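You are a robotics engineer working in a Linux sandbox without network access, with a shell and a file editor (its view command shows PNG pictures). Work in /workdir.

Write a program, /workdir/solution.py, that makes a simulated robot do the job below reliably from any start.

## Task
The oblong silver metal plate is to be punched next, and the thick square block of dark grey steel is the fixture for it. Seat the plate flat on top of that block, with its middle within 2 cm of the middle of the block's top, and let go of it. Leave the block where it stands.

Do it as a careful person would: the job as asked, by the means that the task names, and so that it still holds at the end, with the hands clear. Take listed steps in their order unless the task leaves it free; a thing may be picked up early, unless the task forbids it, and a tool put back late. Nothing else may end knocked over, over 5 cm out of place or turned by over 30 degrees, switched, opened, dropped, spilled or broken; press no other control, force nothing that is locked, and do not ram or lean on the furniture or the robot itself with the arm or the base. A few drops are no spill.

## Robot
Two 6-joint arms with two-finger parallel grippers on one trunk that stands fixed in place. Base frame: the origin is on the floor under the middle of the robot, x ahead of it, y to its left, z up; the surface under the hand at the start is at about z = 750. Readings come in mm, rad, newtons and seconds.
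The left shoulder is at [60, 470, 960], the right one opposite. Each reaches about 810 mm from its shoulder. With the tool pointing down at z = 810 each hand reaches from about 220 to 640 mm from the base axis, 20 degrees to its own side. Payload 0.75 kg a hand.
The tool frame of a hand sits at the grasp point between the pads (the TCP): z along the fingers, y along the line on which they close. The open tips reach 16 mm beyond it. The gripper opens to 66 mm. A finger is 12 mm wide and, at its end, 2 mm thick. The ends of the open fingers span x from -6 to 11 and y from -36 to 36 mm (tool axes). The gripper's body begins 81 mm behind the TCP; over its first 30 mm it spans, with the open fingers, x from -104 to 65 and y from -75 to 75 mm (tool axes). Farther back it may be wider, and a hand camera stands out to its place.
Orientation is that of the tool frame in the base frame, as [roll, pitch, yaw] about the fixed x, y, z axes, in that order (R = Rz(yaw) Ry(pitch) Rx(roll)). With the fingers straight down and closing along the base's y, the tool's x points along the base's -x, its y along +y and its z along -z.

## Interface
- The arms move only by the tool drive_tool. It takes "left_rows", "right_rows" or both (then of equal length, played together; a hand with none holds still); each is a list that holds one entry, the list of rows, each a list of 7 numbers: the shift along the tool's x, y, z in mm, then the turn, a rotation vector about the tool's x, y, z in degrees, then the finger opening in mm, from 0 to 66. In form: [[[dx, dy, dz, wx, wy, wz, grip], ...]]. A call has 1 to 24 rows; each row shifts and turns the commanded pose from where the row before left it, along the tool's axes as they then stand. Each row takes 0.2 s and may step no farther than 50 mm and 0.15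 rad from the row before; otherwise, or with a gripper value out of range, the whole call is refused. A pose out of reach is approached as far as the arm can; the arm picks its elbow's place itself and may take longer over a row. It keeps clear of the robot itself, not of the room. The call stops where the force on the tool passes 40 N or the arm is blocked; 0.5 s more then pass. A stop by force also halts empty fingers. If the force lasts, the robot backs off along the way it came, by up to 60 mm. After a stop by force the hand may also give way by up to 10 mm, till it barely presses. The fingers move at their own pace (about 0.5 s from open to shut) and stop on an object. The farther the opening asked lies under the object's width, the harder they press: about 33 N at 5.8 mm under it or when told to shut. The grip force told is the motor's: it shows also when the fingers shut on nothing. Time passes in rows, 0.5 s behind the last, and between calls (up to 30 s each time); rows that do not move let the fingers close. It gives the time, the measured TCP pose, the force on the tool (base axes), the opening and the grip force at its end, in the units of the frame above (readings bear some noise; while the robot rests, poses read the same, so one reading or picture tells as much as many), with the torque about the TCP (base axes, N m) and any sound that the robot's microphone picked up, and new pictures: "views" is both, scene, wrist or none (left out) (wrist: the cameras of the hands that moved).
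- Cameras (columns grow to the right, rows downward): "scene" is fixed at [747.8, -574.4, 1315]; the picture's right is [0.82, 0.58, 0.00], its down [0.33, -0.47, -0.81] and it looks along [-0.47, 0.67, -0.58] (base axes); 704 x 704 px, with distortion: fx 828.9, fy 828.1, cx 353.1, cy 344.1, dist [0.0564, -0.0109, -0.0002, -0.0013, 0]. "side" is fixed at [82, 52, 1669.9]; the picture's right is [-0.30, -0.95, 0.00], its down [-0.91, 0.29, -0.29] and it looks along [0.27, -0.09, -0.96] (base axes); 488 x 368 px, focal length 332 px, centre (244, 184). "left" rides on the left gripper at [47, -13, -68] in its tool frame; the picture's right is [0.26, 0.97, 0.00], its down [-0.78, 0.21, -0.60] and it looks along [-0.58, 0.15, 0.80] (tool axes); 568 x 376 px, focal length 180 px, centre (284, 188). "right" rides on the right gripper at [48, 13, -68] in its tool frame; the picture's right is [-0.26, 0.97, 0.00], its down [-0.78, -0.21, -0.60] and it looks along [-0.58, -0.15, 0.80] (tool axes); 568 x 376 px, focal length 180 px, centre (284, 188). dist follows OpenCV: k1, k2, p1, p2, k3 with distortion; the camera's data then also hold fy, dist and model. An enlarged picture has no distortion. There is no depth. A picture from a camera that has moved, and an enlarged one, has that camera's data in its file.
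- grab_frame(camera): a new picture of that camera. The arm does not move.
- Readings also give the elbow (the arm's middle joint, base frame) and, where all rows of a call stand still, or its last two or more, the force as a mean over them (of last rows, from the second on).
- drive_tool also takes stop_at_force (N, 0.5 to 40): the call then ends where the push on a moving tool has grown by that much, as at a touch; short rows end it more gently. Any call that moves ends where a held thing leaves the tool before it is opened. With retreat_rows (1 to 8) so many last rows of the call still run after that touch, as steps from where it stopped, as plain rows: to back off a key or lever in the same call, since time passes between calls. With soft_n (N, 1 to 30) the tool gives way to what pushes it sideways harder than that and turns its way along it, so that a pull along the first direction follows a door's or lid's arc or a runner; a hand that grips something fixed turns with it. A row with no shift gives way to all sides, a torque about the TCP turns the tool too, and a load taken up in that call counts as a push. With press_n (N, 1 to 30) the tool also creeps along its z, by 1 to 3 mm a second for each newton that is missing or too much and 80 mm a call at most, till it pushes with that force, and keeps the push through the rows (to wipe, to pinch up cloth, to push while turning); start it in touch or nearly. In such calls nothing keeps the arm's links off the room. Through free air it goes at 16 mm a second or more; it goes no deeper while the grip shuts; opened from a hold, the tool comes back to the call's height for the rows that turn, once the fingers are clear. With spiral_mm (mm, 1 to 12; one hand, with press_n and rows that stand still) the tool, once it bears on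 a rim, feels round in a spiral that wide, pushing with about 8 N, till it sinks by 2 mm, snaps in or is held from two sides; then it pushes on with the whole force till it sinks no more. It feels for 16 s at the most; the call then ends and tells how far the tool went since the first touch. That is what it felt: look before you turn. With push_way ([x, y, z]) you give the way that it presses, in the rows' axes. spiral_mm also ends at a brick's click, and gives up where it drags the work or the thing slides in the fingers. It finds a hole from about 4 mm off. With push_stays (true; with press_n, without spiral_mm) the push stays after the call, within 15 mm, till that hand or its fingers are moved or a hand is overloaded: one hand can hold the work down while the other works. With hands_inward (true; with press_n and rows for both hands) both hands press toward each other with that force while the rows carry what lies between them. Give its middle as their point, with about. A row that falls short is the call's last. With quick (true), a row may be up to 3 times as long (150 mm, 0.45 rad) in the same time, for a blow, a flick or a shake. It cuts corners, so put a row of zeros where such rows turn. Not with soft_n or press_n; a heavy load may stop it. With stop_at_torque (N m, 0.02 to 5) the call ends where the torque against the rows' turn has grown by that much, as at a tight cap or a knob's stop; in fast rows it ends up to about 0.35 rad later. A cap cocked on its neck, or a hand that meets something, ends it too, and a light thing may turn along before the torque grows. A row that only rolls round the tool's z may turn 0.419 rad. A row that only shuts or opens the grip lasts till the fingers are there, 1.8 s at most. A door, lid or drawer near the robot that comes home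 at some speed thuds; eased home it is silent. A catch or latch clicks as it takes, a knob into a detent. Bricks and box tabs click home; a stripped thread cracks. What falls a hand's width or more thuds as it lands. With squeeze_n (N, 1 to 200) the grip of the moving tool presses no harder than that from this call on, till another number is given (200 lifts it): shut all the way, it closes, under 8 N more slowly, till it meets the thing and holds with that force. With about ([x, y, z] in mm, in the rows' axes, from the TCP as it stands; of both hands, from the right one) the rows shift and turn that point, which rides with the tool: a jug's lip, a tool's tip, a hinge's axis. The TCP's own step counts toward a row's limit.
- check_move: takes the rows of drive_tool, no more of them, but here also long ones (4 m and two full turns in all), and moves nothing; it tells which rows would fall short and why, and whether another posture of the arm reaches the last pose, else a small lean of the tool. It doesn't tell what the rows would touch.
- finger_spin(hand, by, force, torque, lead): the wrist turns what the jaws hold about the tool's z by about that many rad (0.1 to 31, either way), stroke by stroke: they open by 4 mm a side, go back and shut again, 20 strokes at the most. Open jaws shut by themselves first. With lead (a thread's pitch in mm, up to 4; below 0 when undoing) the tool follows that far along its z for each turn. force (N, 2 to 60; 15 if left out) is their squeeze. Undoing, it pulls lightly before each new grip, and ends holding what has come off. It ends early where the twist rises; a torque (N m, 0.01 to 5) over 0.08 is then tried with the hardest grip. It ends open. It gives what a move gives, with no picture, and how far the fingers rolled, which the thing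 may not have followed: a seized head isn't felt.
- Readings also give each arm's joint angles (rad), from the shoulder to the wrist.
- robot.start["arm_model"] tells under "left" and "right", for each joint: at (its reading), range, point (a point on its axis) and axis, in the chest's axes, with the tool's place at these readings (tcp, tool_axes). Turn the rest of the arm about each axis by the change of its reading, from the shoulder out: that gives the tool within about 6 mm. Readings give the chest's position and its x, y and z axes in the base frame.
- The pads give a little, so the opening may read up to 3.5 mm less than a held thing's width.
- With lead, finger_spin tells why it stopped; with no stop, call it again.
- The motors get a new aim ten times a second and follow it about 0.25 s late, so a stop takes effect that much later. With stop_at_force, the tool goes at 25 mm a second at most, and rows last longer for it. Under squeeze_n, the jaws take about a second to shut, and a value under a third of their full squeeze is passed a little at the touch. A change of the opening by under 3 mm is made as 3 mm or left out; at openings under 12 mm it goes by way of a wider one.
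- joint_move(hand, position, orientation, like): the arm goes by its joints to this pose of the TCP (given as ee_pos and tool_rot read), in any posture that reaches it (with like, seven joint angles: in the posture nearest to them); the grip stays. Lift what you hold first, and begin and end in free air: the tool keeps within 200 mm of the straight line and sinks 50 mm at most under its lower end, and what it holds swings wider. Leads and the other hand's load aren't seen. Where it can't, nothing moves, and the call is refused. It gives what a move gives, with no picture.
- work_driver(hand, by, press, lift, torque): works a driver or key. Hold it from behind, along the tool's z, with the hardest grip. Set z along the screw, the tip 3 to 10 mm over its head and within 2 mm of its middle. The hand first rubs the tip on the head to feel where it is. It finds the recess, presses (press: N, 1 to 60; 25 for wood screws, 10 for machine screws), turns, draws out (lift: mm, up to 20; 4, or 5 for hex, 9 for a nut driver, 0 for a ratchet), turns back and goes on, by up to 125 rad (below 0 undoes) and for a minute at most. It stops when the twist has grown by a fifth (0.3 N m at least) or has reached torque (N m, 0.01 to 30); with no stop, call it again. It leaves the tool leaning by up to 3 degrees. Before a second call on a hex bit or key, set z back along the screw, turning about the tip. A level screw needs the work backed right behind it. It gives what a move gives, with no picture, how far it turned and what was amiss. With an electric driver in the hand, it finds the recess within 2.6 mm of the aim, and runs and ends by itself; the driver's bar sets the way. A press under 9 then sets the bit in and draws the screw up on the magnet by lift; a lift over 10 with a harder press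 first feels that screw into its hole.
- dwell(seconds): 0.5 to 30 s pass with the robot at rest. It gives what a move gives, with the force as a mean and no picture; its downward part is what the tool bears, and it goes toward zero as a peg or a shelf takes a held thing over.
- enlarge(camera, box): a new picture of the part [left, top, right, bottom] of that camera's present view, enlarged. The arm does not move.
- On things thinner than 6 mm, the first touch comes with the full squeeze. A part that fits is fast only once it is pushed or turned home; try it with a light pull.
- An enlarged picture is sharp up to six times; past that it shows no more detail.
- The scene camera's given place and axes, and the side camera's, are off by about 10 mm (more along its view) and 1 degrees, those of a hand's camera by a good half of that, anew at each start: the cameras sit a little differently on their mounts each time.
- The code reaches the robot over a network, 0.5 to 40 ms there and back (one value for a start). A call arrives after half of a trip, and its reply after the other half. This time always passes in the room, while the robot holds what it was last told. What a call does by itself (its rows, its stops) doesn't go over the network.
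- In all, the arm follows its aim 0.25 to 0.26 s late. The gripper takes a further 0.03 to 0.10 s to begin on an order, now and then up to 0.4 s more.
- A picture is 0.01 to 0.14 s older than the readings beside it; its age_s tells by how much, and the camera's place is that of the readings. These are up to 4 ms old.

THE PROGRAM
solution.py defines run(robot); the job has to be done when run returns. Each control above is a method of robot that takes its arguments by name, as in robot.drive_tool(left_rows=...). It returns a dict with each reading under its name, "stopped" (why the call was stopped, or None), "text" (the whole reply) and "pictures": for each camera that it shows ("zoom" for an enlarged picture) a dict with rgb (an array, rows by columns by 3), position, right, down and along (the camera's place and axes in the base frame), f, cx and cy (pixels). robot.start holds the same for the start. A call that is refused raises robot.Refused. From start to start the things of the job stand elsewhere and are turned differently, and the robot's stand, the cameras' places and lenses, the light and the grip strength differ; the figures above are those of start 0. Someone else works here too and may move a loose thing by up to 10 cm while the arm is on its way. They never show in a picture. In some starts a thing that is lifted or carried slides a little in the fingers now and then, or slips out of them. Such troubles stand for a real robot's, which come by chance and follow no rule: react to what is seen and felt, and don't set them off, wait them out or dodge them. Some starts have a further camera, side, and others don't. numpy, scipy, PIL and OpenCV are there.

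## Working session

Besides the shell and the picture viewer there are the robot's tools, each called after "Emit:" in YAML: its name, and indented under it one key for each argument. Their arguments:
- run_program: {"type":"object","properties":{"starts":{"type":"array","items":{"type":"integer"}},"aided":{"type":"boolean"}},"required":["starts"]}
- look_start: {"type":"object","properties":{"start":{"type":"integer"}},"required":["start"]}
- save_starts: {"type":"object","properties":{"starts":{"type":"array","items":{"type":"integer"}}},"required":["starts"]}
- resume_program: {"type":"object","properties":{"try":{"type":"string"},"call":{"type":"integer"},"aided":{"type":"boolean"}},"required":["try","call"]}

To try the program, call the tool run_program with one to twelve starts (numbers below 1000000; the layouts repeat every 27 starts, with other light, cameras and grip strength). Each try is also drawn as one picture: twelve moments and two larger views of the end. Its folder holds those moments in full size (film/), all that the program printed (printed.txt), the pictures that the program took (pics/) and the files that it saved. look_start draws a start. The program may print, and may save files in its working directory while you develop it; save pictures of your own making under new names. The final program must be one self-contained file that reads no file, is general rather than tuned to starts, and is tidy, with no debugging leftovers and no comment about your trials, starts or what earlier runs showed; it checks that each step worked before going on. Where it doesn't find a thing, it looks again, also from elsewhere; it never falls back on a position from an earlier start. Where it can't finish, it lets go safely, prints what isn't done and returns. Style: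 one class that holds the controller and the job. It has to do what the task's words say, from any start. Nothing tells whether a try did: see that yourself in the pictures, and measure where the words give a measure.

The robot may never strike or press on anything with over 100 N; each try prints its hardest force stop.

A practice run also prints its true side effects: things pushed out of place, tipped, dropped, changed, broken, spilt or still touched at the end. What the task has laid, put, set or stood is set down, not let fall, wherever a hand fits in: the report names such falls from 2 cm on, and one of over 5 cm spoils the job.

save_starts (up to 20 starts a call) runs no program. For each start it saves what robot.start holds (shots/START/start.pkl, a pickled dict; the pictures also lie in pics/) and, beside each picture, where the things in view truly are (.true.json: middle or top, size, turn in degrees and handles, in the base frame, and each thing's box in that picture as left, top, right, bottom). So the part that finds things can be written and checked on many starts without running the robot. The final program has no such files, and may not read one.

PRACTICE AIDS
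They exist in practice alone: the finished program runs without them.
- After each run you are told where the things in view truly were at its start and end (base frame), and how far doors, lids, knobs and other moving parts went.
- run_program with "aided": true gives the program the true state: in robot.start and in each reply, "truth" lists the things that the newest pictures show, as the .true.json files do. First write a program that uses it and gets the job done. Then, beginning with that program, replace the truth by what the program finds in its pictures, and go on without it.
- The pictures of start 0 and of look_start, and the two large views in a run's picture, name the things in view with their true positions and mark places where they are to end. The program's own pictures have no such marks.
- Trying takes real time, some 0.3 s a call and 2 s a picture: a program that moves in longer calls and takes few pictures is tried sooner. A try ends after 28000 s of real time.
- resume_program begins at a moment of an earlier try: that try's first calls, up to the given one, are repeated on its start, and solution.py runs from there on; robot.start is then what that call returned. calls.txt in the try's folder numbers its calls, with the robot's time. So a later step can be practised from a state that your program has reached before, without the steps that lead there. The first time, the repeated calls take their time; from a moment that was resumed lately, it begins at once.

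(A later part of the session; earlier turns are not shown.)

```bash
cd /workdir; sed -n 330,510p dev/cls.py; echo ------; cat dev/dbg.py; echo -----; cat dev/t60.py dev/t61.py dev/ends.py
```

```text
        """The plate's pose on the block, turned by quarters to its nearest fit."""
        return squared(relative(self.known["block"], self.known["plate"]), np.eye(4))

    def over_pocket(self):
        T = self.on_block()
        return abs(T[:2, 3]).max() < 7 and abs(T[2, 3]) < 10 and abs(yaw_of(T)) < np.radians(6)

    def seated(self):
        T = self.on_block()
        return abs(T[:2, 3]).max() < 3 and T[2, 3] < PLATE_THICK - 0.35 * POCKET_DEEP and tilt_of(T) < FLAT

    def raised_edge(self):
        """The spot beside the plate's raised edge, and the way from there to the low side in the block's axes."""
        T = self.on_block()
        slope = T[:2, 2] if tilt_of(T) > FLAT else -T[:2, 3]
        way = np.sign(slope) * ((0, 1) if abs(slope[1]) > 0.6 * abs(slope[0]) else (1, 0))
        return self.known["block"] @ level(*(T[:2, 3] - BESIDE * way), T[2, 3]), way

    def pick(self):
        """Grip the plate, across its width if that can be done, with a lean that also suits the block."""
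        costs = self.grips(self.arm.name)
        lean, k = min(costs, key=costs.get)
        if costs[lean, k] == np.inf:
            raise RuntimeError("this hand cannot take the plate")

        def grasp(height, back=0):
            return self.reach(self.known["plate"] @ quarter(k) @ level(-4, 0, height), lean, back)

        self.set_grip(AJAR)
        for height, back, wide in ((0, HOVER, 35), (0, 45, 15), (10, 0, 10)):
            self.move(grasp(height, back))
            self.look("plate", wide)
        self.creep(grasp(1), self.arm.tip, (2, 1.5, 2))
        self.creep(grasp(-PLATE_THICK - 4), self.arm.tip, (3, 3, 1), steps=12)
        self.set_grip(0)
        if abs(self.reading("opening") - PLATE[1 - k % 2]) > 3.5:
            self.set_grip(AJAR)
            raise RuntimeError("the fingers did not close on the plate")
        self.held = relative(self.pose(), self.known["plate"])
        self.lift(38)
        self.look("plate", 10)
        if not self.holding():
            raise RuntimeError("the plate did not come up")

    def far_edge(self):
        """The middle of the held plate's far lower edge in the tool frame, with x pointing ahead."""
        return squared(self.held, FINGERS_DOWN) @ level(PLATE[1] / 2, 0, -PLATE_THICK)

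    def offer(self, T, short, height):
        """The tool pose that holds the plate's far edge, dipped, so far short of the pocket wall of a block at T."""
        return T @ level(POCKET / 2 - short, 0, height) @ pitched(DIP) @ np.linalg.inv(self.far_edge())

    def easiest_side(self, T):
        sides = [T @ quarter(k) for k in range(4)]
        return min(sides, key=lambda side: self.cost(self.offer(side, 0, 0)) + self.hindrance(side))

    def carry(self):
        """Bring the plate low over the block, wherever that stands by then. False if this grip cannot get it there."""
        for _ in range(3):
            block = self.known["block"] = self.easiest_side(self.known["block"])
            if self.strain(self.offer(block, 0, 0)) + self.hindrance(block) > FINE_STRAIN + 0.3:
                return False
            self.move(self.offer(block, 10, 27))
            if "block" in self.measure(self.arm.name, "block", block, 22):
                return True
            if not any(self.search(camera, "block", block[:2, 3], 180) for camera in (self.arm.name, "scene")):
                break
        return self.lose_sight("block")

    def lower(self):
        """Put the plate's far edge on the pocket's floor, close to the wall, and let the rest of it down."""
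        self.move(self.offer(self.known["block"], 6, 10))
        stages = (3.5, 4, (1.2, 0.5, 1.5)), (3, 2.5, (1.2, 0.5, 1.5)), (2, -POCKET_DEEP - 4, (1.5, 0.8, 1))
        for short, height, tolerance in stages:
            self.measure(self.arm.name, "block", self.known["block"], 8)
            bears = self.creep(self.offer(self.known["block"], short, height), self.far_edge()[:3, 3], tolerance)
        self.measure(self.arm.name, "block", self.known["block"], 8)
        if not (self.holding() and self.over_pocket() and (bears or self.on_block()[2, 3] < PLATE_THICK + 2)):
            raise RuntimeError("the plate did not come down over the pocket")
        self.let_go()

    def nudge(self, lean):
        """Set the shut fingertips on the block beside the plate's raised edge, and push that toward the low side."""
        (spot, way), newtons = self.raised_edge(), 4 + self.nudges
        travel = NUDGE_PLAY[way[0]] + 0.5 * self.nudges - self.on_block()[:2, 3] @ way
        slide = spot[:3, :3] @ [*way * travel, -5]
        self.nudges += 1
        self.set_grip(0)
        self.move(self.reach(spot @ level(0, 0, 9), lean))
        if self.creep(self.reach(spot @ level(0, 0, -10), lean), self.arm.tip, (1.5, 1.5, 1), newtons, 24):
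            self.creep(level(*slide) @ self.pose(), self.arm.tip, (1, 1, 1), newtons, 20)
        self.lift(15)

    def work_home(self):
        """Nudge the plate till it is seen to lie on the pocket's floor. False if that takes another side or hand."""
        hand = self.arm.name
        costs = self.pushes(hand)
        lean, k = min(costs, key=costs.get)
        if costs[lean, k] == np.inf:
            raise RuntimeError("this hand cannot reach the block")
        self.known["block"] = squared(self.known["block"], self.known["plate"] @ quarter(k))
        while True:
            self.set_grip(OPEN)
            self.move(self.reach(self.known["block"] @ level(0, 0, 10), lean, 35))
            self.look("block", 15, "plate")
            if self.seated():
                return True
            if self.nudges == MOST_NUDGES or not self.over_pocket():
                raise RuntimeError("the plate does not lie flat in the pocket")
            other, own = self.pushes(HANDS[hand == "left"]), self.pushes(hand)
            if own[lean, k] > min(*own.values(), *other.values()) + 1.3:
                return False
            self.nudge(lean)

    def set_aside(self):
        """Lay the held plate on a bright, bare stretch of the table that both hands reach."""
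        spots = [self.easiest_side(level(x, y, TABLE)) for x in range(300, 441, 20) for y in range(-150, 151, 25)]
        efforts = [max(self.strain(self.offer(T, 0, 0)), self.strain(self.offer(T, 40, 100)))
                   + 0.01 * max(self.distance(hand, T) for hand in HANDS) for T in spots]
        self.move(self.offer(spots[np.argmin(efforts)], 40, 100))
        pic = self.grab(self.arm.name)
        views = [top_view(pic, T, 44, 2) for T in spots]
        clutter = [np.ptp(view) - view.min() + 9 * (not seen.all()) for view, seen in views]
        spot = spots[np.argmin(5 * np.array(clutter) + efforts)]
        for height in (70, 20):
            self.move(self.offer(spot, 0, height))
        if not self.creep(self.offer(spot, 0, -25), self.far_edge()[:3, 3], (9, 9, 1), steps=40):
            raise RuntimeError("the plate did not come to rest on the table")
        self.let_go()

    def free_hand(self):
        """Get the hand empty, open and off the table."""
        if self.pose()[2, 3] < TABLE + 50:
            self.lift(TABLE + 60 - self.pose()[2, 3])
        if self.holding():
            self.set_aside()
        self.set_grip(OPEN)

    def attempt(self):
        """Go on with the job from whatever state it is in. False if it needs another grip or another side."""
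        self.free_hand()
        self.survey()
        if not self.over_pocket():
            self.pick()
            if not self.carry():
                self.set_aside()
                return False
            self.lower()
        return self.work_home()

    def succeeds(self, step):
        try:
            return step()
        except (RuntimeError, np.linalg.LinAlgError, cv2.error, self.robot.Refused) as setback:
            print(f"Setback: {setback}.")
            return False

    def withdraw(self):
        self.free_hand()
        self.park(self.arm.name)
        return True

    def run(self):
        done = any(self.succeeds(self.attempt) for _ in range(MOST_ATTEMPTS))
        clear = any(self.succeeds(self.withdraw) for _ in range(3))
        print("The plate is seated in the block." if done else "Not done: the plate is not seated flat in the block.")
        if not clear:
            print("Not done: the hand is not clear of the work.")


def run(robot):
    PlateSeater(robot).run()
------


import pickle, time, traceback
np.set_printoptions(precision=1, suppress=True, linewidth=220)
LOG, TRUTH, VERBOSE = [], {}, True
MOST_ATTEMPTS = 7
ARM_MODEL = {'left': {'at': [0.81071, 0.53372, 0.0, 1.14912, 0.00175, 1.47149, 0.81001], 'range': [[-3.05433, 3.05433], [-1.81514, 1.22173], [0.0, 0.0], [0.03491, 3.10669], [-3.05433, 3.05433], [-1.8326, 2.19911], [-3.05433, 3.05433]], 'point': [[60.0, 470.0, -48.0], [60.0, 470.0, 0.0], [60.0, 470.0, 0.0], [200.5, 322.2, 228.0], [337.4, 178.2, 205.6], [405.9, 106.1, 194.4], [404.8, 107.0, 89.7]], 'axis': [[0.0, 0.0, -1.0], [0.7248, 0.689, 0.0], [0.0, 0.0, 0.0], [0.7248, 0.689, 0.0], [-0.6847, 0.7202, 0.1119], [0.7246, 0.6891, -0.0016], [0.0101, -0.0082, 0.9999]], 'slides': [False, False, False, False, False, False, False],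 'tcp': [403.9, 107.8, -5.3], 'tool_axes': [[-1.0, -0.0003, 0.0093], [-0.0002, 1.0, 0.0082], [-0.0093, 0.0082, -0.9999]]}, 'right': {'at': [0.65851, 0.24522, 0.0, 1.41616, -0.0007, 1.49069, 0.65694], 'range': [[-3.05433, 3.05433], [-1.81514, 1.22173], [0.0, 0.0], [0.03491, 3.10669], [-3.05433, 3.05433], [-1.8326, 2.19911], [-3.05433, 3.05433]], 'point': [[60.0, -470.0, -48.1], [60.0, -470.0, 0.0], [60.0, -470.0, 0.0], [163.3, -390.1, 276.6], [320.8, -268.2, 258.5], [399.6, -207.2, 249.4], [398.8, -208.0, 144.7]], 'axis': [[0.0, 0.0, 1.0], [-0.612, 0.7909, 0.0], [0.0, 0.0, 0.0], [-0.612, 0.7909, 0.0], [0.7876, 0.6095, -0.0905], [-0.612, 0.7908, -0.0007], [-0.0079, -0.007, -0.9999]], 'slides': [False, False, False, False, False, False, False], 'tcp': [398.1, -208.6, 49.7], 'tool_axes': [[-1.0, -0.0009, 0.0071], [-0.0009, 1.0, -0.007], [-0.0071, -0.007, -1.0]]}}
import builtins
TRACE = []
def print(*a):
    line = ' '.join(map(str, a)); TRACE.append(line)
    if line[:1] not in ' [': builtins.print(line)
def eul(T): return np.degrees(Rotation.from_matrix(T[:3, :3]).as_euler('ZYX'))
class Spy:
    def __init__(s, robot): s.r = robot; s.n = 0; s.t = 0; s.note(robot.start)
    def note(s, o):
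        for t in o.get('truth', []): TRUTH[t['name']] = t
        s.t = o.get('time', s.t)
    def __getattr__(s, name):
        f = getattr(s.r, name)
        if name in ('start', 'Refused'): return f
        def g(**k):
            o = f(**k); s.n += 1; s.note(o)
            return o
        return g
def tp():
    if not TRUTH: return ''
    t = TRUTH.get('oblong blank backup plate'); b = TRUTH.get('steel punching block')
    return f"TRUE {t['centre']} {t['yaw']} {t['tilt']} B {b['centre'][:2]} {b['yaw']}" if t and b else ''
def wrap(name, after=None, before=False):
    f = getattr(PlateSeater, name)
    def g(s, *a, **k):
        if before: print(f'[{s.robot.n} {s.robot.t:.0f}s] == {name}', *[x for x in a if isinstance(x, str)], s.arm.name)
        r = f(s, *a, **k)
        if after: after(s, r, *a, **k)
        return r
    setattr(PlateSeater, name, g)
for n in 'locate inspect pick carry lower work_home set_aside withdraw'.split(): wrap(n, before=True)
def a_zoom(s, pic, cam, T, radius): LOG.append(dict(tag=str(s.robot.n), cam=cam, pic=pic, guess=T, radius=radius, known=dict(s.known), truth=dict(TRUTH)))
wrap('zoom', a_zoom)
def a_grab(s, pic, cam): LOG.append(dict(tag=str(s.robot.n), cam=cam, pic=pic, grab=True, tool=s.pose() if cam in HANDS else None, known=dict(s.known), truth=dict(TRUTH)))
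wrap('grab', a_grab)
def a_measure(s, seen, cam, thing, guess, wide):
    line = f'  see#{s.robot.n} {cam} {thing}'
    if not seen: line += f' NONE at {guess[:3, 3]}'
    elif len(seen) == 2: D = s.on_block(); line += f' B {seen["block"][:3, 3]} {eul(seen["block"])} rel {D[:3, 3]} {eul(D)}'
    else:
        for n, T in seen.items(): line += f' {n[0].upper()} {T[:3, 3]} {eul(T)}'
    if s.held is not None: line += f' tip {apply(np.linalg.inv(squared(s.held, FINGERS_DOWN)), s.arm.tip)}'
    print(line, tp())
wrap('measure', a_measure)
def a_move(s, r, T):
    e = difference(s.pose(), T)
    if VERBOSE: print('  move', T[:3, 3].round(), 'lean', round(tilt_of(T @ FINGERS_DOWN)), 'miss', e[:3], np.degrees(e[3:]), 'push', round(s.push(), 1), 'F', s.reading('ft_force'))
wrap('move', a_move)
_creep, _send, STEPS, SENDS = PlateSeater.creep, PlateSeater.send, [], []
def send(s, aims):
    z0, a0 = apply(s.pose(), s.arm.tip)[2], s.arm.aim
    try: _send(s, aims)
    finally:
        SENDS.append(dict(n=s.robot.n, arm=s.arm.name, a0=a0, sent=aims[-1], aim=s.arm.aim, q=s.joints(), F=s.reading('ft_force'), T=s.pose(), many=len(aims)))
    STEPS.append(f"{(s.forward(a0, s.arm.tip)[1] @ (aims[-1] - a0))[2]:.1f}/{apply(s.pose(), s.arm.tip)[2] - z0:.1f}/{s.push():.1f}")
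PlateSeater.send = send
def creep(s, T, point, tol, *a, **k):
    n = s.robot.n; STEPS.clear()
    try: r = _creep(s, T, point, tol, *a, **k)
    finally: print(f'    free {s.arm.free:.1f} steps', *STEPS)
    e = difference(T @ level(*point), s.pose() @ level(*point))
    if VERBOSE: print('  creep', s.robot.n - n, r, 'left', e[:3] @ turn(UP * yaw_of(T @ FINGERS_DOWN)), np.degrees(e[3:]), 'F', s.reading('ft_force'))
    return r
PlateSeater.creep = creep
wrap('set_grip', lambda s, r, o: o < 60 and print('  grip', o, s.reading('opening'), s.reading('finger_force')))
_ff = find_fingers
def find_fingers(shots):
    r = _ff(shots); print('  fingers', r[0], round(r[1], 2), 'singles', *[f'{a} {b:.2f}' for a, b in (_ff([x]) for x in shots)]); return r
def run(robot):
    spy = Spy(robot)
    if robot.start['time'] > 0:
        print('resumed with', sorted(robot.start))
        pics = {c: robot.grab_frame(camera=c)['pictures'][c] for c in ('scene', 'left', 'right')}
        spy.start = dict(robot.start, pictures=pics)
        if 'arm_model' not in robot.start: spy.start['arm_model'] = ARM_MODEL
    try: PlateSeater(spy).run()
    except Exception: traceback.print_exc(); print(traceback.format_exc())
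    finally:
        print('calls', spy.n, 'time', spy.t); pickle.dump(LOG[:120], open('log.pkl', 'wb')); pickle.dump(SENDS, open('sends.pkl', 'wb')); open('trace.txt', 'w').write('\n'.join(TRACE) + '\n')
-----
import sys, json, cv2, numpy as np
sys.path.insert(0,'/workdir')
import solution as S
from scipy.spatial.transform import Rotation
np.set_printoptions(precision=1, suppress=True, linewidth=200)
def eul(T): return np.degrees(Rotation.from_matrix(T[:3, :3]).as_euler('ZYX'))
def load(p):
    j=json.load(open(p+'.json')); pic={k:(np.array(v) if isinstance(v,list) else v) for k,v in j.items()}
    pic['rgb']=cv2.imread(p+'.png')[...,::-1].copy(); return pic
if __name__=='__main__':
  B=S.level(259,98,770,np.radians(-58))
  for n in ['009','041','043','050','051','068']:
    pic=load(f'runs/042_start108/pics/{n}_zoom')
    P=None
    if n!='009':
        for z in (800,785,775):
            for yaw in (-58,):
                P=S.fit_plate(pic,S.level(262,92,z,np.radians(yaw)),25)
                if P is not None: break
            if P is not None: break
    scr=[S.apply(P,S.PLATE_BODY)] if P is not None else []
    M=S.fit_block(pic,B,22,25,scr)
    print(n,'P',None if P is None else (P[:3,3],eul(P)),'B',None if M is None else (M[:3,3],eul(M),np.median(S.top_view(pic,M,30,3)[0])))
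    if M is not None and P is not None: D=S.relative(M,P); print('    rel',D[:3,3],eul(D)); B=M
    elif M is not None: B=M
import sys, glob, os, json, cv2, numpy as np
sys.path.insert(0,'/workdir'); sys.path.insert(0,'/workdir/dev')
import solution as S
from t60 import load, eul
P=np.array([531,-66,758.])
ps=sorted(glob.glob('runs/045_start116/pics/*.json'),key=lambda p:int(os.path.basename(p).split('_')[0]))
tiles=[]
for p in ps:
    n=os.path.basename(p)[:-5]
    if not 58<int(n.split('_')[0])<260: continue
    pic=load(p[:-5])
    uv=S.project(pic,P[None])
    if S.inside(pic,uv)[0]:
        res=S.resolution(pic,S.level(*P))
        r=int(45*res); u,v=uv[0].astype(int)
        im=cv2.copyMakeBorder(pic['rgb'][...,::-1],r,r,r,r,0)[v:v+2*r,u:u+2*r]
        t=cv2.resize(im,(200,200),interpolation=cv2.INTER_CUBIC); cv2.putText(t,f'{n} {res:.1f}',(2,14),0,0.45,(0,255,255),1); tiles.append(t)
print(len(tiles)); tiles=tiles[:24]
while len(tiles)%6: tiles.append(np.zeros_like(tiles[0]))
cv2.imwrite('dev/m1.png',np.vstack([np.hstack(tiles[i:i+6]) for i in range(0,len(tiles),6)]))
import sys, glob, cv2, numpy as np
tiles=[]
for d in sorted(glob.glob(f'runs/{sys.argv[1]}_start*')):
    z=sorted(glob.glob(d+'/pics/*_zoom.png'))[-1]
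    im=cv2.imread(z); im=cv2.resize(im,(400,int(400*im.shape[0]/im.shape[1])),interpolation=cv2.INTER_AREA)
    t=np.zeros((270,400,3),np.uint8); t[:min(270,len(im))]=im[:270]
    cv2.putText(t,d.split('start')[1],(5,20),0,0.7,(0,255,255),2); tiles.append(t)
while len(tiles)%3: tiles.append(np.zeros_like(tiles[0]))
cv2.imwrite('dev/ends.png',np.vstack([np.hstack(tiles[i:i+3]) for i in range(0,len(tiles),3)]))
```

```bash
cd /workdir; cat dev/sol.py dev/cls.py > solution.py; python3 -c "import solution"; awk 'length>124' solution.py | wc -l; grep -n -i "truth\|debug\|pickle\|open(" solution.py; python3 -m pyflakes solution.py 2>/dev/null; cp solution.py dev/final_v3.py
```

```text
0
```

Emit:
run_program:
  starts: [124,125,126,127,128,129,130,131,132,133,134,135]

```text
start 124: the program ran to its end; ended at 108 s after 113 calls; force stops 0; side effects: none; picture: runs/050_start124/film.png
truly, at the start (base frame, mm): oblong blank backup plate middle [583.0, -148.0, 753.0], turned 143.0 degrees; punching block seat top [312.0, 35.0, 767.0], turned -179.0 degrees; steel punching block middle [312.0, 35.0, 760.0], turned 91.0 degrees; red display wedge middle [444.0, -85.0, 759.0], turned 180.0 degrees; black touchscreen wallet middle [516.0, -237.0, 756.0], turned -169.0 degrees; orange opening pick middle [527.0, -204.0, 751.0], turned 176.0 degrees; clear usb dongle middle [558.0, -177.0, 755.0], turned 68.0 degrees; round power plug middle [509.0, -335.0, 755.0], turned 90.0 degrees; handwritten note card middle [595.0, -229.0, 751.0], turned -176.0 degrees; laminated guide board middle [507.0, 230.0, 752.0], turned 180.0 degrees; wallet on key middle [669.0, -229.0, 766.0], slid to -0.0 (shut 0.0, open 1.0); wallet ok key middle [670.0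, -239.0, 766.0], slid to -0.0 (shut 0.0, open 1.0); wallet down key middle [670.0, -250.0, 766.0], slid to -0.0 (shut 0.0, open 1.0); wallet f key middle [680.0, -228.0, 766.0], slid to -0.0 (shut 0.0, open 1.0); wallet delete key middle [680.0, -239.0, 766.0], slid to -0.0 (shut 0.0, open 1.0); wallet up key middle [681.0, -249.0, 766.0], slid to -0.0 (shut 0.0, open 1.0)
truly, at the end (base frame, mm): oblong blank backup plate middle [312.0, 38.0, 770.0], turned -179.0 degrees; punching block seat top [313.0, 38.0, 767.0], turned -179.0 degrees; centre punch tip middle [473.0, 495.0, 758.0], slid to -0.0 (shut 0.0, open 12.0); white charging plug middle [511.0, -535.0, 754.0], turned 90.0 degrees; automatic centre punch middle [533.0, 495.0, 758.0], turned 180.0 degrees; chip card reader middle [500.0, -616.0, 771.0], turned 180.0 degrees; round power plug middle [509.0, -335.0, 755.0], turned 90.0 degrees; white charging lead middle [622.0, -490.0, 753.0]; microfibre cloth middle [316.0, 669.0, 753.0], its own corners [[145.0, 833.0, 753.0], [154.0, 509.0, 754.0], [477.0, 512.0, 754.0], [468.0, 835.0, 755.0]], 100% lying open; round power lead middle [622.0, -381.0, 753.0]; spare washer middle [609.0, 534.0, 754.0], turned -95.0 degrees; rubber stamp middle [460.0, -730.0, 790.0], turned -90.0 degrees; spare washer middle [609.0, 566.0, 754.0], turned -146.0 degrees; black touchscreen wallet middle [516.0, -237.0, 756.0], turned -169.0 degrees; grey plate tray middle [640.0, 435.0, 757.0], turned 180.0 degrees; spare washer middle [640.0, 534.0, 754.0], turned -112.0 degrees
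truly, parts that move: wallet on key slides from 0 (shut) to 1 (open) mm: -0 at the start, -0 to -0 on the way, -0 at the end; wallet ok key slides from 0 (shut) to 1 (open) mm: -0 at the start, -0 to -0 on the way, -0 at the end; wallet down key slides from 0 (shut) to 1 (open) mm: -0 at the start, -0 to -0 on the way, -0 at the end; wallet f key slides from 0 (shut) to 1 (open) mm: -0 at the start, -0 to -0 on the way, -0 at the end; wallet delete key slides from 0 (shut) to 1 (open) mm: -0 at the start, -0 to -0 on the way, -0 at the end; wallet up key slides from 0 (shut) to 1 (open) mm: -0 at the start, -0 to -0 on the way, -0 at the end; signer select button slides from 0 (shut) to 0 (open) mm: -0 at the start, -0 to -0 on the way, -0 at the end; centre punch tip slides from 0 (shut) to 12 (open) mm: -0 at the start, -0 to -0 on the way, -0 at the end
The plate is seated in the block.

start 125: the program ran to its end; ended at 131 s after 123 calls; force stops 1, the hardest at 40 N; side effects: none; picture: runs/050_start125/film.png
truly, at the start (base frame, mm): oblong blank backup plate middle [482.0, 343.0, 753.0], turned -172.0 degrees; punching block seat top [252.0, 151.0, 767.0], turned 34.0 degrees; steel punching block middle [252.0, 151.0, 760.0], turned -56.0 degrees; cased miner fan middle [436.0, 499.0, 784.0], turned to 0.0 degrees (shut 0.0, open 360.0); cased miner middle [426.0, 479.0, 772.0], turned -120.0 degrees; laminated guide board middle [161.0, 557.0, 752.0], turned -135.0 degrees; red display wedge middle [338.0, 289.0, 759.0], turned -135.0 degrees; black computer lid middle [380.0, 635.0, 774.0], turned -135.0 degrees; grey node computer middle [244.0, 657.0, 772.0], turned -137.0 degrees; black mini computer middle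 [380.0, 635.0, 762.0], turned -135.0 degrees; bare miner board fan middle [473.0, 597.0, 779.0], turned to 0.0 degrees (shut 0.0, open 360.0); bare miner board middle [459.0, 582.0, 769.0], turned -122.0 degrees; black server memory card middle [410.0, 665.0, 755.0], turned 135.0 degrees; clear usb dongle middle [484.0, 305.0, 755.0], turned 114.0 degrees; blue signer board middle [545.0, 420.0, 759.0], turned -136.0 degrees; white chip card middle [540.0, 538.0, 751.0], turned -126.0 degrees
truly, at the end (base frame, mm): oblong blank backup plate middle [252.0, 149.0, 770.0], turned 123.0 degrees; punching block seat top [251.0, 150.0, 767.0], turned 33.0 degrees; cased miner fan middle [436.0, 499.0, 784.0], turned to 0.0 degrees (shut 0.0, open 360.0); cased miner page button middle [437.0, 444.0, 778.0], slid to -0.0 (shut 0.0, open 1.0); cased miner reset button middle [428.0, 429.0, 778.0], slid to -0.0 (shut 0.0, open 1.0); cased miner middle [426.0, 479.0, 772.0], turned -120.0 degrees; bare miner board fan middle [473.0, 597.0, 779.0], turned to 0.0 degrees (shut 0.0, open 360.0); bare miner board middle [459.0, 582.0, 769.0], turned -122.0 degrees; black computer lid middle [380.0, 635.0, 774.0], turned -135.0 degrees; blue signer board middle [545.0, 420.0, 759.0], turned -136.0 degrees; white chip card middle [540.0, 538.0, 751.0], turned -126.0 degrees; black mini computer middle [380.0, 635.0, 762.0], turned -135.0 degrees; water can cap middle [656.0, 584.0, 926.0], turned -114.0 degrees; grey signer memory card middle [566.0, 439.0, 755.0], turned 134.0 degrees; stamped washer middle [580.0, 472.0, 752.0], turned -115.0 degrees; clear usb dongle middle [483.0, 300.0, 755.0], turned 116.0 degrees
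truly, parts that move: cased miner fan turns from 0 (shut) to 360 (open) degrees: 0 at the start, 0 to 0 on the way, 0 at the end; bare miner board fan turns from 0 (shut) to 360 (open) degrees: 0 at the start, 0 to 0 on the way, 0 at the end; signer select button slides from 0 (shut) to 0 (open) mm: -0 at the start, -0 to -0 on the way, -0 at the end; wallet on key slides from 0 (shut) to 1 (open) mm: -0 at the start, -0 to -0 on the way, -0 at the end; wallet ok key slides from 0 (shut) to 1 (open) mm: -0 at the start, -0 to -0 on the way, -0 at the end; wallet down key slides from 0 (shut) to 1 (open) mm: -0 at the start, -0 to -0 on the way, -0 at the end; touchscreen wallet side button slides from 0 (shut) to 0 (open) mm: -0 at the start, -0 to -0 on the way, -0 at the end; spray bottle trigger turns from 0 (shut) to 20 (open) degrees: -0 at the start, -0 to -0 on the way, -0 at the end
Setback: the arm was stopped: stopped in row 1 (left hand): the force on the tool passed its limit at 40 N (the readings are from after the stop); the commanded pose is now the measured one.
The plate is seated in the block.

start 126: the program ran to its end; ended at 126 s after 135 calls; force stops 0; side effects: none; picture: runs/050_start126/film.png
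truly, at the start (base frame, mm): oblong blank backup plate middle [583.0, -98.0, 753.0], turned 143.0 degrees; punching block seat top [351.0, 120.0, 767.0], turned -97.0 degrees; steel punching block middle [351.0, 120.0, 760.0], turned 173.0 degrees; laminated guide board middle [507.0, 280.0, 752.0], turned 180.0 degrees; black touchscreen wallet middle [516.0, -187.0, 756.0], turned -169.0 degrees; orange opening pick middle [527.0, -154.0, 751.0], turned 176.0 degrees; round power plug middle [509.0, -285.0, 755.0], turned 90.0 degrees; red display wedge middle [444.0, -35.0, 759.0], turned 180.0 degrees; clear usb dongle middle [558.0, -127.0, 755.0], turned 68.0 degrees; grey node computer middle [637.0, 292.0, 772.0], turned 178.0 degrees; handwritten note card middle [595.0, -179.0, 751.0], turned -176.0 degrees; cased miner fan middle [661.0, 44.0, 784.0], turned to 0.0 degrees (shut 0.0, open 360.0); cased miner middle [640.0, 38.0, 772.0], turned -165.0 degrees; black computer lid middle [718.0, 180.0, 774.0], turned -180.0 degrees; round power lead middle [622.0, -331.0, 753.0]; black mini computer middle [718.0, 180.0, 762.0], turned -180.0 degrees
truly, at the end (base frame, mm): oblong blank backup plate middle [353.0, 123.0, 770.0], turned 175.0 degrees; punching block seat top [353.0, 123.0, 767.0], turned -95.0 degrees; centre punch tip middle [473.0, 545.0, 758.0], slid to -0.0 (shut 0.0, open 12.0); white charging plug middle [511.0, -485.0, 754.0], turned 90.0 degrees; chip card reader middle [500.0, -566.0, 771.0], turned 180.0 degrees; automatic centre punch middle [533.0, 545.0, 758.0], turned 180.0 degrees; rubber stamp middle [460.0, -680.0, 790.0], turned -90.0 degrees; round power plug middle [509.0, -285.0, 755.0], turned 90.0 degrees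; white charging lead middle [622.0, -440.0, 753.0]; laminated guide board middle [507.0, 280.0, 752.0], turned 180.0 degrees; spare washer middle [609.0, 584.0, 754.0], turned -95.0 degrees; teal chip card middle [620.0, -580.0, 753.0], turned 180.0 degrees; blue card tray middle [620.0, -580.0, 756.0], turned 180.0 degrees; grey plate tray middle [640.0, 485.0, 757.0], turned 180.0 degrees; round power lead middle [622.0, -331.0, 753.0]; microfibre cloth middle [316.0, 719.0, 753.0], its own corners [[145.0, 883.0, 753.0], [154.0, 559.0, 754.0], [477.0, 562.0, 754.0], [468.0, 885.0, 755.0]], 100% lying open
truly, parts that move: cased miner fan turns from 0 (shut) to 360 (open) degrees: 0 at the start, 0 to 0 on the way, 0 at the end; centre punch tip slides from 0 (shut) to 12 (open) mm: -0 at the start, -0 to -0 on the way, -0 at the end; signer select button slides from 0 (shut) to 0 (open) mm: -0 at the start, -0 to -0 on the way, -0 at the end; wallet on key slides from 0 (shut) to 1 (open) mm: -0 at the start, -0 to -0 on the way, -0 at the end; wallet ok key slides from 0 (shut) to 1 (open) mm: -0 at the start, -0 to -0 on the way, -0 at the end; wallet down key slides from 0 (shut) to 1 (open) mm: -0 at the start, -0 to -0 on the way, -0 at the end; wallet f key slides from 0 (shut) to 1 (open) mm: -0 at the start, -0 to -0 on the way, -0 at the end; wallet delete key slides from 0 (shut) to 1 (open) mm: -0 at the start, -0 to -0 on the way, -0 at the end
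The plate is seated in the block.

start 127: the program ran to its end; ended at 100 s after 104 calls; force stops 0; side effects: none; picture: runs/050_start127/film.png
truly, at the start (base frame, mm): oblong blank backup plate middle [583.0, -98.0, 753.0], turned 143.0 degrees; punching block seat top [305.0, 111.0, 767.0], turned -28.0 degrees; laminated guide board middle [507.0, 280.0, 752.0], turned 180.0 degrees; touchscreen wallet side button middle [481.0, -157.0, 757.0], slid to -0.0 (shut 0.0, open 0.0); red display wedge middle [444.0, -35.0, 759.0], turned -180.0 degrees; steel punching block middle [305.0, 111.0, 760.0], turned -118.0 degrees; black touchscreen wallet middle [516.0, -187.0, 756.0], turned -169.0 degrees; orange opening pick middle [527.0, -154.0, 751.0], turned 176.0 degrees; clear usb dongle middle [558.0, -127.0, 755.0], turned 69.0 degrees; round power plug middle [510.0, -285.0, 755.0], turned 90.0 degrees; grey node computer middle [637.0, 293.0, 772.0], turned 178.0 degrees; handwritten note card middle [595.0, -179.0, 751.0], turned -176.0 degrees; cased miner reset button middle [606.0, 0.0, 778.0], slid to -0.0 (shut 0.0, open 1.0); cased miner page button middle [623.0, 5.0, 778.0], slid to -0.0 (shut 0.0, open 1.0); signer select button middle [659.0, -88.0, 769.0], slid to -0.0 (shut 0.0, open 0.0); wallet on key middle [669.0, -178.0, 766.0], slid to -0.0 (shut 0.0, open 1.0)
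truly, at the end (base frame, mm): oblong blank backup plate middle [304.0, 113.0, 770.0], turned 152.0 degrees; punching block seat top [304.0, 113.0, 767.0], turned -28.0 degrees; centre punch tip middle [473.0, 545.0, 758.0], slid to -0.0 (shut 0.0, open 12.0); white charging plug middle [511.0, -485.0, 754.0], turned 90.0 degrees; chip card reader middle [500.0, -566.0, 771.0], turned -180.0 degrees; automatic centre punch middle [533.0, 545.0, 758.0], turned 180.0 degrees; rubber stamp middle [460.0, -680.0, 790.0], turned -90.0 degrees; round power plug middle [510.0, -285.0, 755.0], turned 90.0 degrees; laminated guide board middle [507.0, 280.0, 752.0], turned 180.0 degrees; white charging lead middle [622.0, -439.0, 753.0]; spare washer middle [609.0, 584.0, 754.0], turned -95.0 degrees; grey plate tray middle [640.0, 485.0, 757.0], turned 180.0 degrees; teal chip card middle [620.0, -580.0, 753.0], turned 180.0 degrees; blue card tray middle [620.0, -580.0, 756.0], turned -180.0 degrees; spare washer middle [609.0, 616.0, 754.0], turned -146.0 degrees; microfibre cloth middle [316.0, 719.0, 753.0], its own corners [[145.0, 883.0, 753.0], [154.0, 559.0, 754.0], [477.0, 562.0, 754.0], [468.0, 885.0, 755.0]], 100% lying open
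truly, parts that move: touchscreen wallet side button slides from 0 (shut) to 0 (open) mm: -0 at the start, -0 to -0 on the way, -0 at the end; cased miner reset button slides from 0 (shut) to 1 (open) mm: -0 at the start, -0 to -0 on the way, -0 at the end; cased miner page button slides from 0 (shut) to 1 (open) mm: -0 at the start, -0 to -0 on the way, -0 at the end; signer select button slides from 0 (shut) to 0 (open) mm: -0 at the start, -0 to -0 on the way, -0 at the end; wallet on key slides from 0 (shut) to 1 (open) mm: -0 at the start, -0 to -0 on the way, -0 at the end; centre punch tip slides from 0 (shut) to 12 (open) mm: -0 at the start, -0 to -0 on the way, -0 at the end; wallet ok key slides from 0 (shut) to 1 (open) mm: -0 at the start, -0 to -0 on the way, -0 at the end; wallet down key slides from 0 (shut) to 1 (open) mm: -0 at the start, -0 to -0 on the way, -0 at the end
The plate is seated in the block.

start 128: the program ran to its end; ended at 156 s after 149 calls; force stops 0; side effects: none; picture: runs/050_start128/film.png
truly, at the start (base frame, mm): oblong blank backup plate middle [583.0, -98.0, 753.0], turned 143.0 degrees; punching block seat top [367.0, 87.0, 767.0], turned 127.0 degrees; black touchscreen wallet middle [516.0, -187.0, 756.0], turned -169.0 degrees; round power plug middle [510.0, -285.0, 755.0], turned 90.0 degrees; touchscreen wallet side button middle [481.0, -157.0, 757.0], slid to -0.0 (shut 0.0, open 0.0); orange opening pick middle [527.0, -154.0, 751.0], turned 176.0 degrees; clear usb dongle middle [558.0, -127.0, 755.0], turned 69.0 degrees; handwritten note card middle [595.0, -179.0, 751.0], turned -176.0 degrees; steel punching block middle [367.0, 87.0, 760.0], turned 37.0 degrees;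 round power lead middle [622.0, -331.0, 753.0]; red display wedge middle [444.0, -35.0, 759.0], turned -180.0 degrees; clear keypad wallet middle [684.0, -208.0, 759.0], turned -178.0 degrees; signer select button middle [659.0, -88.0, 769.0], slid to -0.0 (shut 0.0, open 0.0); plain washer middle [678.0, -137.0, 752.0], turned 180.0 degrees; white charging plug middle [511.0, -485.0, 754.0], turned 90.0 degrees; cased miner reset button middle [606.0, 0.0, 778.0], slid to -0.0 (shut 0.0, open 1.0)
truly, at the end (base frame, mm): oblong blank backup plate middle [362.0, 99.0, 770.0], turned -137.0 degrees; punching block seat top [363.0, 100.0, 767.0], turned 133.0 degrees; white charging plug middle [511.0, -485.0, 754.0], turned 90.0 degrees; chip card reader middle [500.0, -566.0, 771.0], turned -180.0 degrees; automatic centre punch middle [533.0, 545.0, 758.0], turned 180.0 degrees; rubber stamp middle [460.0, -680.0, 790.0], turned -90.0 degrees; round power plug middle [510.0, -285.0, 755.0], turned 90.0 degrees; white charging lead middle [622.0, -439.0, 753.0]; laminated guide board middle [507.0, 280.0, 752.0], turned 180.0 degrees; spare washer middle [609.0, 584.0, 754.0], turned -95.0 degrees; teal chip card middle [620.0, -580.0, 753.0], turned 180.0 degrees; blue card tray middle [620.0, -580.0, 756.0], turned -180.0 degrees; grey plate tray middle [640.0, 485.0, 757.0], turned 180.0 degrees; microfibre cloth middle [316.0, 719.0, 753.0], its own corners [[145.0, 883.0, 753.0], [154.0, 559.0, 754.0], [477.0, 562.0, 754.0], [468.0, 885.0, 755.0]], 100% lying open; spare washer middle [609.0, 616.0, 754.0], turned -146.0 degrees; round power lead middle [622.0, -331.0, 753.0]
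truly, parts that move: touchscreen wallet side button slides from 0 (shut) to 0 (open) mm: -0 at the start, -0 to -0 on the way, -0 at the end; signer select button slides from 0 (shut) to 0 (open) mm: -0 at the start, -0 to -0 on the way, -0 at the end; cased miner reset button slides from 0 (shut) to 1 (open) mm: -0 at the start, -0 to -0 on the way, -0 at the end; cased miner page button slides from 0 (shut) to 1 (open) mm: -0 at the start, -0 to -0 on the way, -0 at the end; cased miner fan turns from 0 (shut) to 360 (open) degrees: 0 at the start, 0 to 0 on the way, 0 at the end; signer a key slides from 0 (shut) to 0 (open) mm: -0 at the start, -0 to -0 on the way, -0 at the end; signer b key slides from 0 (shut) to 0 (open) mm: -0 at the start, -0 to -0 on the way, -0 at the end; wallet on key slides from 0 (shut) to 1 (open) mm: -0 at the start, -0 to -0 on the way, -0 at the end
Setback: the arm was stopped: stopped in row 15 (right hand): the held thing left the tool; the commanded pose is now the measured one.
Setback: the plate is not seen where it was.
Setback: the fingers did not close on the plate.
The plate is seated in the block.

start 129: the program ran to its end; ended at 252 s after 237 calls; force stops 0; side effects: none; picture: runs/050_start129/film.png
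truly, at the start (base frame, mm): oblong blank backup plate middle [633.0, -148.0, 753.0], turned 143.0 degrees; punching block seat top [384.0, 79.0, 767.0], turned -66.0 degrees; steel punching block middle [384.0, 79.0, 760.0], turned -156.0 degrees; red display wedge middle [494.0, -85.0, 759.0], turned 180.0 degrees; black touchscreen wallet middle [566.0, -237.0, 756.0], turned -169.0 degrees; orange opening pick middle [577.0, -204.0, 751.0], turned 176.0 degrees; round power plug middle [559.0, -335.0, 755.0], turned 90.0 degrees; clear usb dongle middle [608.0, -177.0, 755.0], turned 68.0 degrees; laminated guide board middle [557.0, 230.0, 752.0], turned 180.0 degrees; handwritten note card middle [645.0, -229.0, 751.0], turned -176.0 degrees; signer select button middle [709.0, -139.0, 769.0], slid to -0.0 (shut 0.0, open 0.0); round power lead middle [672.0, -381.0, 753.0]; wallet on key middle [719.0, -229.0, 766.0], slid to -0.0 (shut 0.0, open 1.0); wallet f key middle [730.0, -228.0, 766.0], slid to -0.0 (shut 0.0, open 1.0)
truly, at the end (base frame, mm): oblong blank backup plate middle [386.0, 81.0, 770.0], turned 114.0 degrees; punching block seat top [385.0, 82.0, 767.0], turned -66.0 degrees; centre punch tip middle [523.0, 495.0, 758.0], slid to -0.0 (shut 0.0, open 12.0); white charging plug middle [561.0, -535.0, 754.0], turned 90.0 degrees; automatic centre punch middle [583.0, 495.0, 758.0], turned 180.0 degrees; microfibre cloth middle [366.0, 669.0, 753.0], its own corners [[195.0, 833.0, 753.0], [204.0, 509.0, 754.0], [527.0, 512.0, 754.0], [518.0, 835.0, 755.0]], 100% lying open; chip card reader middle [550.0, -616.0, 771.0], turned 180.0 degrees; round power plug middle [559.0, -335.0, 755.0], turned 90.0 degrees; rubber stamp middle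 [510.0, -730.0, 790.0], turned -90.0 degrees; spare washer middle [659.0, 534.0, 754.0], turned -95.0 degrees; white charging lead middle [672.0, -490.0, 753.0]; black touchscreen wallet middle [566.0, -237.0, 756.0], turned -169.0 degrees; laminated guide board middle [557.0, 230.0, 752.0], turned 180.0 degrees; round power lead middle [672.0, -381.0, 753.0]; grey plate tray middle [690.0, 435.0, 757.0], turned 180.0 degrees; yellow washer tray middle [690.0, 550.0, 757.0], turned 180.0 degrees
truly, parts that move: signer select button slides from 0 (shut) to 0 (open) mm: -0 at the start, -0 to -0 on the way, -0 at the end; wallet on key slides from 0 (shut) to 1 (open) mm: -0 at the start, -0 to -0 on the way, -0 at the end; wallet f key slides from 0 (shut) to 1 (open) mm: -0 at the start, -0 to -0 on the way, -0 at the end; centre punch tip slides from 0 (shut) to 12 (open) mm: -0 at the start, -0 to -0 on the way, -0 at the end; cased miner fan turns from 0 (shut) to 360 (open) degrees: 0 at the start, 0 to 0 on the way, 0 at the end; touchscreen wallet side button slides from 0 (shut) to 0 (open) mm: -0 at the start, -0 to -0 on the way, -0 at the end; wallet ok key slides from 0 (shut) to 1 (open) mm: -0 at the start, -0 to -0 on the way, -0 at the end; wallet down key slides from 0 (shut) to 1 (open) mm: -0 at the start, -0 to -0 on the way, -0 at the end
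Setback: the arm was stopped: stopped in row 1 (right hand): the held thing left the tool; the commanded pose is now the measured one.
Setback: the arm was stopped: stopped in row 11 (right hand): the held thing left the tool; the commanded pose is now the measured one.
Setback: the arm was stopped: stopped in row 1 (right hand): the held thing left the tool; the commanded pose is now the measured one.
Setback: the arm was stopped: stopped in row 1 (right hand): the held thing left the tool; the commanded pose is now the measured one.
The plate is seated in the block.

start 130: the program ran to its end; ended at 100 s after 101 calls; force stops 0; side effects: none; picture: runs/050_start130/film.png
truly, at the start (base frame, mm): oblong blank backup plate middle [633.0, -148.0, 753.0], turned 143.0 degrees; punching block seat top [359.0, -27.0, 767.0], turned -4.0 degrees; steel punching block middle [359.0, -27.0, 760.0], turned -94.0 degrees; black touchscreen wallet middle [566.0, -237.0, 756.0], turned -169.0 degrees; red display wedge middle [494.0, -85.0, 759.0], turned 180.0 degrees; round power plug middle [559.0, -335.0, 755.0], turned 90.0 degrees; orange opening pick middle [577.0, -204.0, 751.0], turned 176.0 degrees; clear usb dongle middle [608.0, -177.0, 755.0], turned 68.0 degrees; handwritten note card middle [645.0, -229.0, 751.0], turned -176.0 degrees; laminated guide board middle [557.0, 230.0, 752.0], turned 180.0 degrees; round power lead middle [672.0, -381.0, 753.0]; wallet down key middle [720.0, -250.0, 766.0], slid to -0.0 (shut 0.0, open 1.0); wallet ok key middle [720.0, -239.0, 766.0], slid to -0.0 (shut 0.0, open 1.0); wallet on key middle [719.0, -229.0, 766.0], slid to -0.0 (shut 0.0, open 1.0); white charging plug middle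 [561.0, -535.0, 754.0], turned 90.0 degrees; wallet up key middle [731.0, -249.0, 766.0], slid to -0.0 (shut 0.0, open 1.0)
truly, at the end (base frame, mm): oblong blank backup plate middle [360.0, -26.0, 770.0], turned 176.0 degrees; punching block seat top [359.0, -26.0, 767.0], turned -4.0 degrees; white charging plug middle [561.0, -535.0, 754.0], turned 90.0 degrees; chip card reader middle [550.0, -616.0, 771.0], turned 180.0 degrees; round power plug middle [559.0, -335.0, 755.0], turned 90.0 degrees; automatic centre punch middle [583.0, 495.0, 758.0], turned 180.0 degrees; microfibre cloth middle [366.0, 669.0, 753.0], its own corners [[195.0, 833.0, 753.0], [204.0, 509.0, 754.0], [527.0, 512.0, 754.0], [518.0, 835.0, 755.0]], 100% lying open; white charging lead middle [672.0, -490.0, 753.0]; round power lead middle [672.0, -381.0, 753.0]; black touchscreen wallet middle [566.0, -237.0, 756.0], turned -169.0 degrees; spare washer middle [659.0, 566.0, 754.0], turned -146.0 degrees; laminated guide board middle [557.0, 230.0, 752.0], turned 180.0 degrees; grey plate tray middle [690.0, 435.0, 757.0], turned 180.0 degrees; teal chip card middle [670.0, -630.0, 753.0], turned 180.0 degrees; blue card tray middle [670.0, -630.0, 756.0], turned 180.0 degrees; yellow washer tray middle [690.0, 550.0, 757.0], turned 180.0 degrees
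truly, parts that move: wallet down key slides from 0 (shut) to 1 (open) mm: -0 at the start, -0 to -0 on the way, -0 at the end; wallet ok key slides from 0 (shut) to 1 (open) mm: -0 at the start, -0 to -0 on the way, -0 at the end; wallet on key slides from 0 (shut) to 1 (open) mm: -0 at the start, -0 to -0 on the way, -0 at the end; wallet up key slides from 0 (shut) to 1 (open) mm: -0 at the start, -0 to -0 on the way, -0 at the end; cased miner fan turns from 0 (shut) to 360 (open) degrees: 0 at the start, 0 to 0 on the way, 0 at the end; wallet f key slides from 0 (shut) to 1 (open) mm: -0 at the start, -0 to -0 on the way, -0 at the end; wallet delete key slides from 0 (shut) to 1 (open) mm: -0 at the start, -0 to -0 on the way, -0 at the end; wallet e key slides from 0 (shut) to 1 (open) mm: -0 at the start, -0 to -0 on the way, -0 at the end
The plate is seated in the block.

start 131: the program ran to its end; ended at 185 s after 172 calls; force stops 0; side effects: none; picture: runs/050_start131/film.png
truly, at the start (base frame, mm): oblong blank backup plate middle [633.0, -148.0, 753.0], turned 143.0 degrees; punching block seat top [316.0, -6.0, 767.0], turned 84.0 degrees; steel punching block middle [316.0, -6.0, 760.0], turned -6.0 degrees; laminated guide board middle [557.0, 230.0, 752.0], turned 180.0 degrees; touchscreen wallet side button middle [531.0, -207.0, 757.0], slid to -0.0 (shut 0.0, open 0.0); black touchscreen wallet middle [566.0, -237.0, 756.0], turned -169.0 degrees; red display wedge middle [494.0, -85.0, 759.0], turned -180.0 degrees; orange opening pick middle [577.0, -204.0, 751.0], turned 176.0 degrees; round power plug middle [560.0, -335.0, 755.0], turned 90.0 degrees; clear usb dongle middle [608.0, -177.0, 755.0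], turned 69.0 degrees; handwritten note card middle [645.0, -229.0, 751.0], turned -176.0 degrees; grey node computer middle [687.0, 243.0, 772.0], turned 178.0 degrees; cased miner middle [690.0, -12.0, 772.0], turned -165.0 degrees; cased miner fan middle [711.0, -5.0, 784.0], turned to 0.0 degrees (shut 0.0, open 360.0); round power lead middle [672.0, -381.0, 753.0]; signer select button middle [709.0, -138.0, 769.0], slid to -0.0 (shut 0.0, open 0.0)
truly, at the end (base frame, mm): oblong blank backup plate middle [317.0, -8.0, 770.0], turned 85.0 degrees; punching block seat top [317.0, -7.0, 767.0], turned 85.0 degrees; white charging plug middle [561.0, -535.0, 754.0], turned 90.0 degrees; microfibre cloth middle [366.0, 669.0, 753.0], its own corners [[195.0, 833.0, 753.0], [204.0, 509.0, 754.0], [527.0, 512.0, 754.0], [518.0, 835.0, 755.0]], 100% lying open; chip card reader middle [550.0, -616.0, 771.0], turned -180.0 degrees; round power plug middle [560.0, -335.0, 755.0], turned 90.0 degrees; rubber stamp middle [510.0, -730.0, 790.0], turned -90.0 degrees; laminated guide board middle [557.0, 230.0, 752.0], turned 180.0 degrees; white charging lead middle [672.0, -489.0, 753.0]; black touchscreen wallet middle [566.0, -237.0, 756.0], turned -169.0 degrees; round power lead middle [672.0, -381.0, 753.0]; spray bottle trigger middle [260.0, -838.0, 975.0], turned to -0.0 degrees (shut 0.0, open 20.0); teal chip card middle [670.0, -630.0, 753.0], turned 180.0 degrees; blue card tray middle [670.0, -630.0, 756.0], turned -180.0 degrees; orange opening pick middle [577.0, -204.0, 751.0], turned 176.0 degrees; grey node computer middle [687.0, 243.0, 772.0], turned 178.0 degrees
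truly, parts that move: touchscreen wallet side button slides from 0 (shut) to 0 (open) mm: -0 at the start, -0 to -0 on the way, -0 at the end; cased miner fan turns from 0 (shut) to 360 (open) degrees: 0 at the start, 0 to 0 on the way, 0 at the end; signer select button slides from 0 (shut) to 0 (open) mm: -0 at the start, -0 to -0 on the way, -0 at the end; wallet on key slides from 0 (shut) to 1 (open) mm: -0 at the start, -0 to -0 on the way, -0 at the end; wallet ok key slides from 0 (shut) to 1 (open) mm: -0 at the start, -0 to -0 on the way, -0 at the end; wallet down key slides from 0 (shut) to 1 (open) mm: -0 at the start, -0 to -0 on the way, -0 at the end; wallet f key slides from 0 (shut) to 1 (open) mm: -0 at the start, -0 to -0 on the way, -0 at the end; wallet delete key slides from 0 (shut) to 1 (open) mm: -0 at the start, -0 to -0 on the way, -0 at the end
Setback: the arm was stopped: stopped in row 15 (right hand): the held thing left the tool; the commanded pose is now the measured one.
Setback: the arm was stopped: stopped in row 1 (right hand): the held thing left the tool; the commanded pose is now the measured one.
The plate is seated in the block.

start 132: the program ran to its end; ended at 92 s after 93 calls; force stops 0; side effects: none; picture: runs/050_start132/film.png
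truly, at the start (base frame, mm): oblong blank backup plate middle [583.0, -148.0, 753.0], turned 143.0 degrees; punching block seat top [356.0, -33.0, 767.0], turned 41.0 degrees; steel punching block middle [356.0, -33.0, 760.0], turned -49.0 degrees; red display wedge middle [444.0, -85.0, 759.0], turned 180.0 degrees; laminated guide board middle [507.0, 230.0, 752.0], turned 180.0 degrees; round power plug middle [509.0, -335.0, 755.0], turned 90.0 degrees; cased miner middle [640.0, -12.0, 772.0], turned -165.0 degrees; touchscreen wallet side button middle [481.0, -207.0, 757.0], slid to -0.0 (shut 0.0, open 0.0); cased miner fan middle [661.0, -6.0, 784.0], turned to 0.0 degrees (shut 0.0, open 360.0); black touchscreen wallet middle [516.0, -237.0, 756.0], turned -169.0 degrees; orange opening pick middle [527.0, -204.0, 751.0], turned 176.0 degrees; grey node computer middle [637.0, 242.0, 772.0], turned 178.0 degrees; clear usb dongle middle [558.0, -177.0, 755.0], turned 68.0 degrees; black computer lid middle [718.0, 130.0, 774.0], turned -180.0 degrees; handwritten note card middle [595.0, -229.0, 751.0], turned -176.0 degrees; black mini computer middle [718.0, 130.0, 762.0], turned -180.0 degrees
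truly, at the end (base frame, mm): oblong blank backup plate middle [356.0, -32.0, 770.0], turned 131.0 degrees; punching block seat top [357.0, -32.0, 767.0], turned 41.0 degrees; centre punch tip middle [473.0, 495.0, 758.0], slid to -0.0 (shut 0.0, open 12.0); automatic centre punch middle [533.0, 495.0, 758.0], turned 180.0 degrees; white charging plug middle [511.0, -535.0, 754.0], turned 90.0 degrees; round power plug middle [509.0, -335.0, 755.0], turned 90.0 degrees; chip card reader middle [500.0, -616.0, 771.0], turned 180.0 degrees; microfibre cloth middle [316.0, 669.0, 753.0], its own corners [[145.0, 833.0, 753.0], [154.0, 509.0, 754.0], [477.0, 512.0, 754.0], [468.0, 835.0, 755.0]], 100% lying open; white charging lead middle [622.0, -490.0, 753.0]; spare washer middle [609.0, 566.0, 754.0], turned -146.0 degrees; round power lead middle [622.0, -381.0, 753.0]; grey plate tray middle [640.0, 435.0, 757.0], turned 180.0 degrees; black touchscreen wallet middle [516.0, -237.0, 756.0], turned -169.0 degrees; rubber stamp middle [460.0, -730.0, 790.0], turned -90.0 degrees; yellow washer tray middle [640.0, 550.0, 757.0], turned 180.0 degrees; touchscreen wallet side button middle [481.0, -207.0, 757.0], slid to -0.0 (shut 0.0, open 0.0)
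truly, parts that move: touchscreen wallet side button slides from 0 (shut) to 0 (open) mm: -0 at the start, -0 to -0 on the way, -0 at the end; cased miner fan turns from 0 (shut) to 360 (open) degrees: 0 at the start, 0 to 0 on the way, 0 at the end; centre punch tip slides from 0 (shut) to 12 (open) mm: -0 at the start, -0 to -0 on the way, -0 at the end; signer select button slides from 0 (shut) to 0 (open) mm: -0 at the start, -0 to -0 on the way, -0 at the end; wallet on key slides from 0 (shut) to 1 (open) mm: -0 at the start, -0 to -0 on the way, -0 at the end; wallet ok key slides from 0 (shut) to 1 (open) mm: -0 at the start, -0 to -0 on the way, -0 at the end; wallet down key slides from 0 (shut) to 1 (open) mm: -0 at the start, -0 to -0 on the way, -0 at the end; wallet f key slides from 0 (shut) to 1 (open) mm: -0 at the start, -0 to -0 on the way, -0 at the end
The plate is seated in the block.

start 133: the program ran to its end; ended at 101 s after 104 calls; force stops 0; side effects: none; picture: runs/050_start133/film.png
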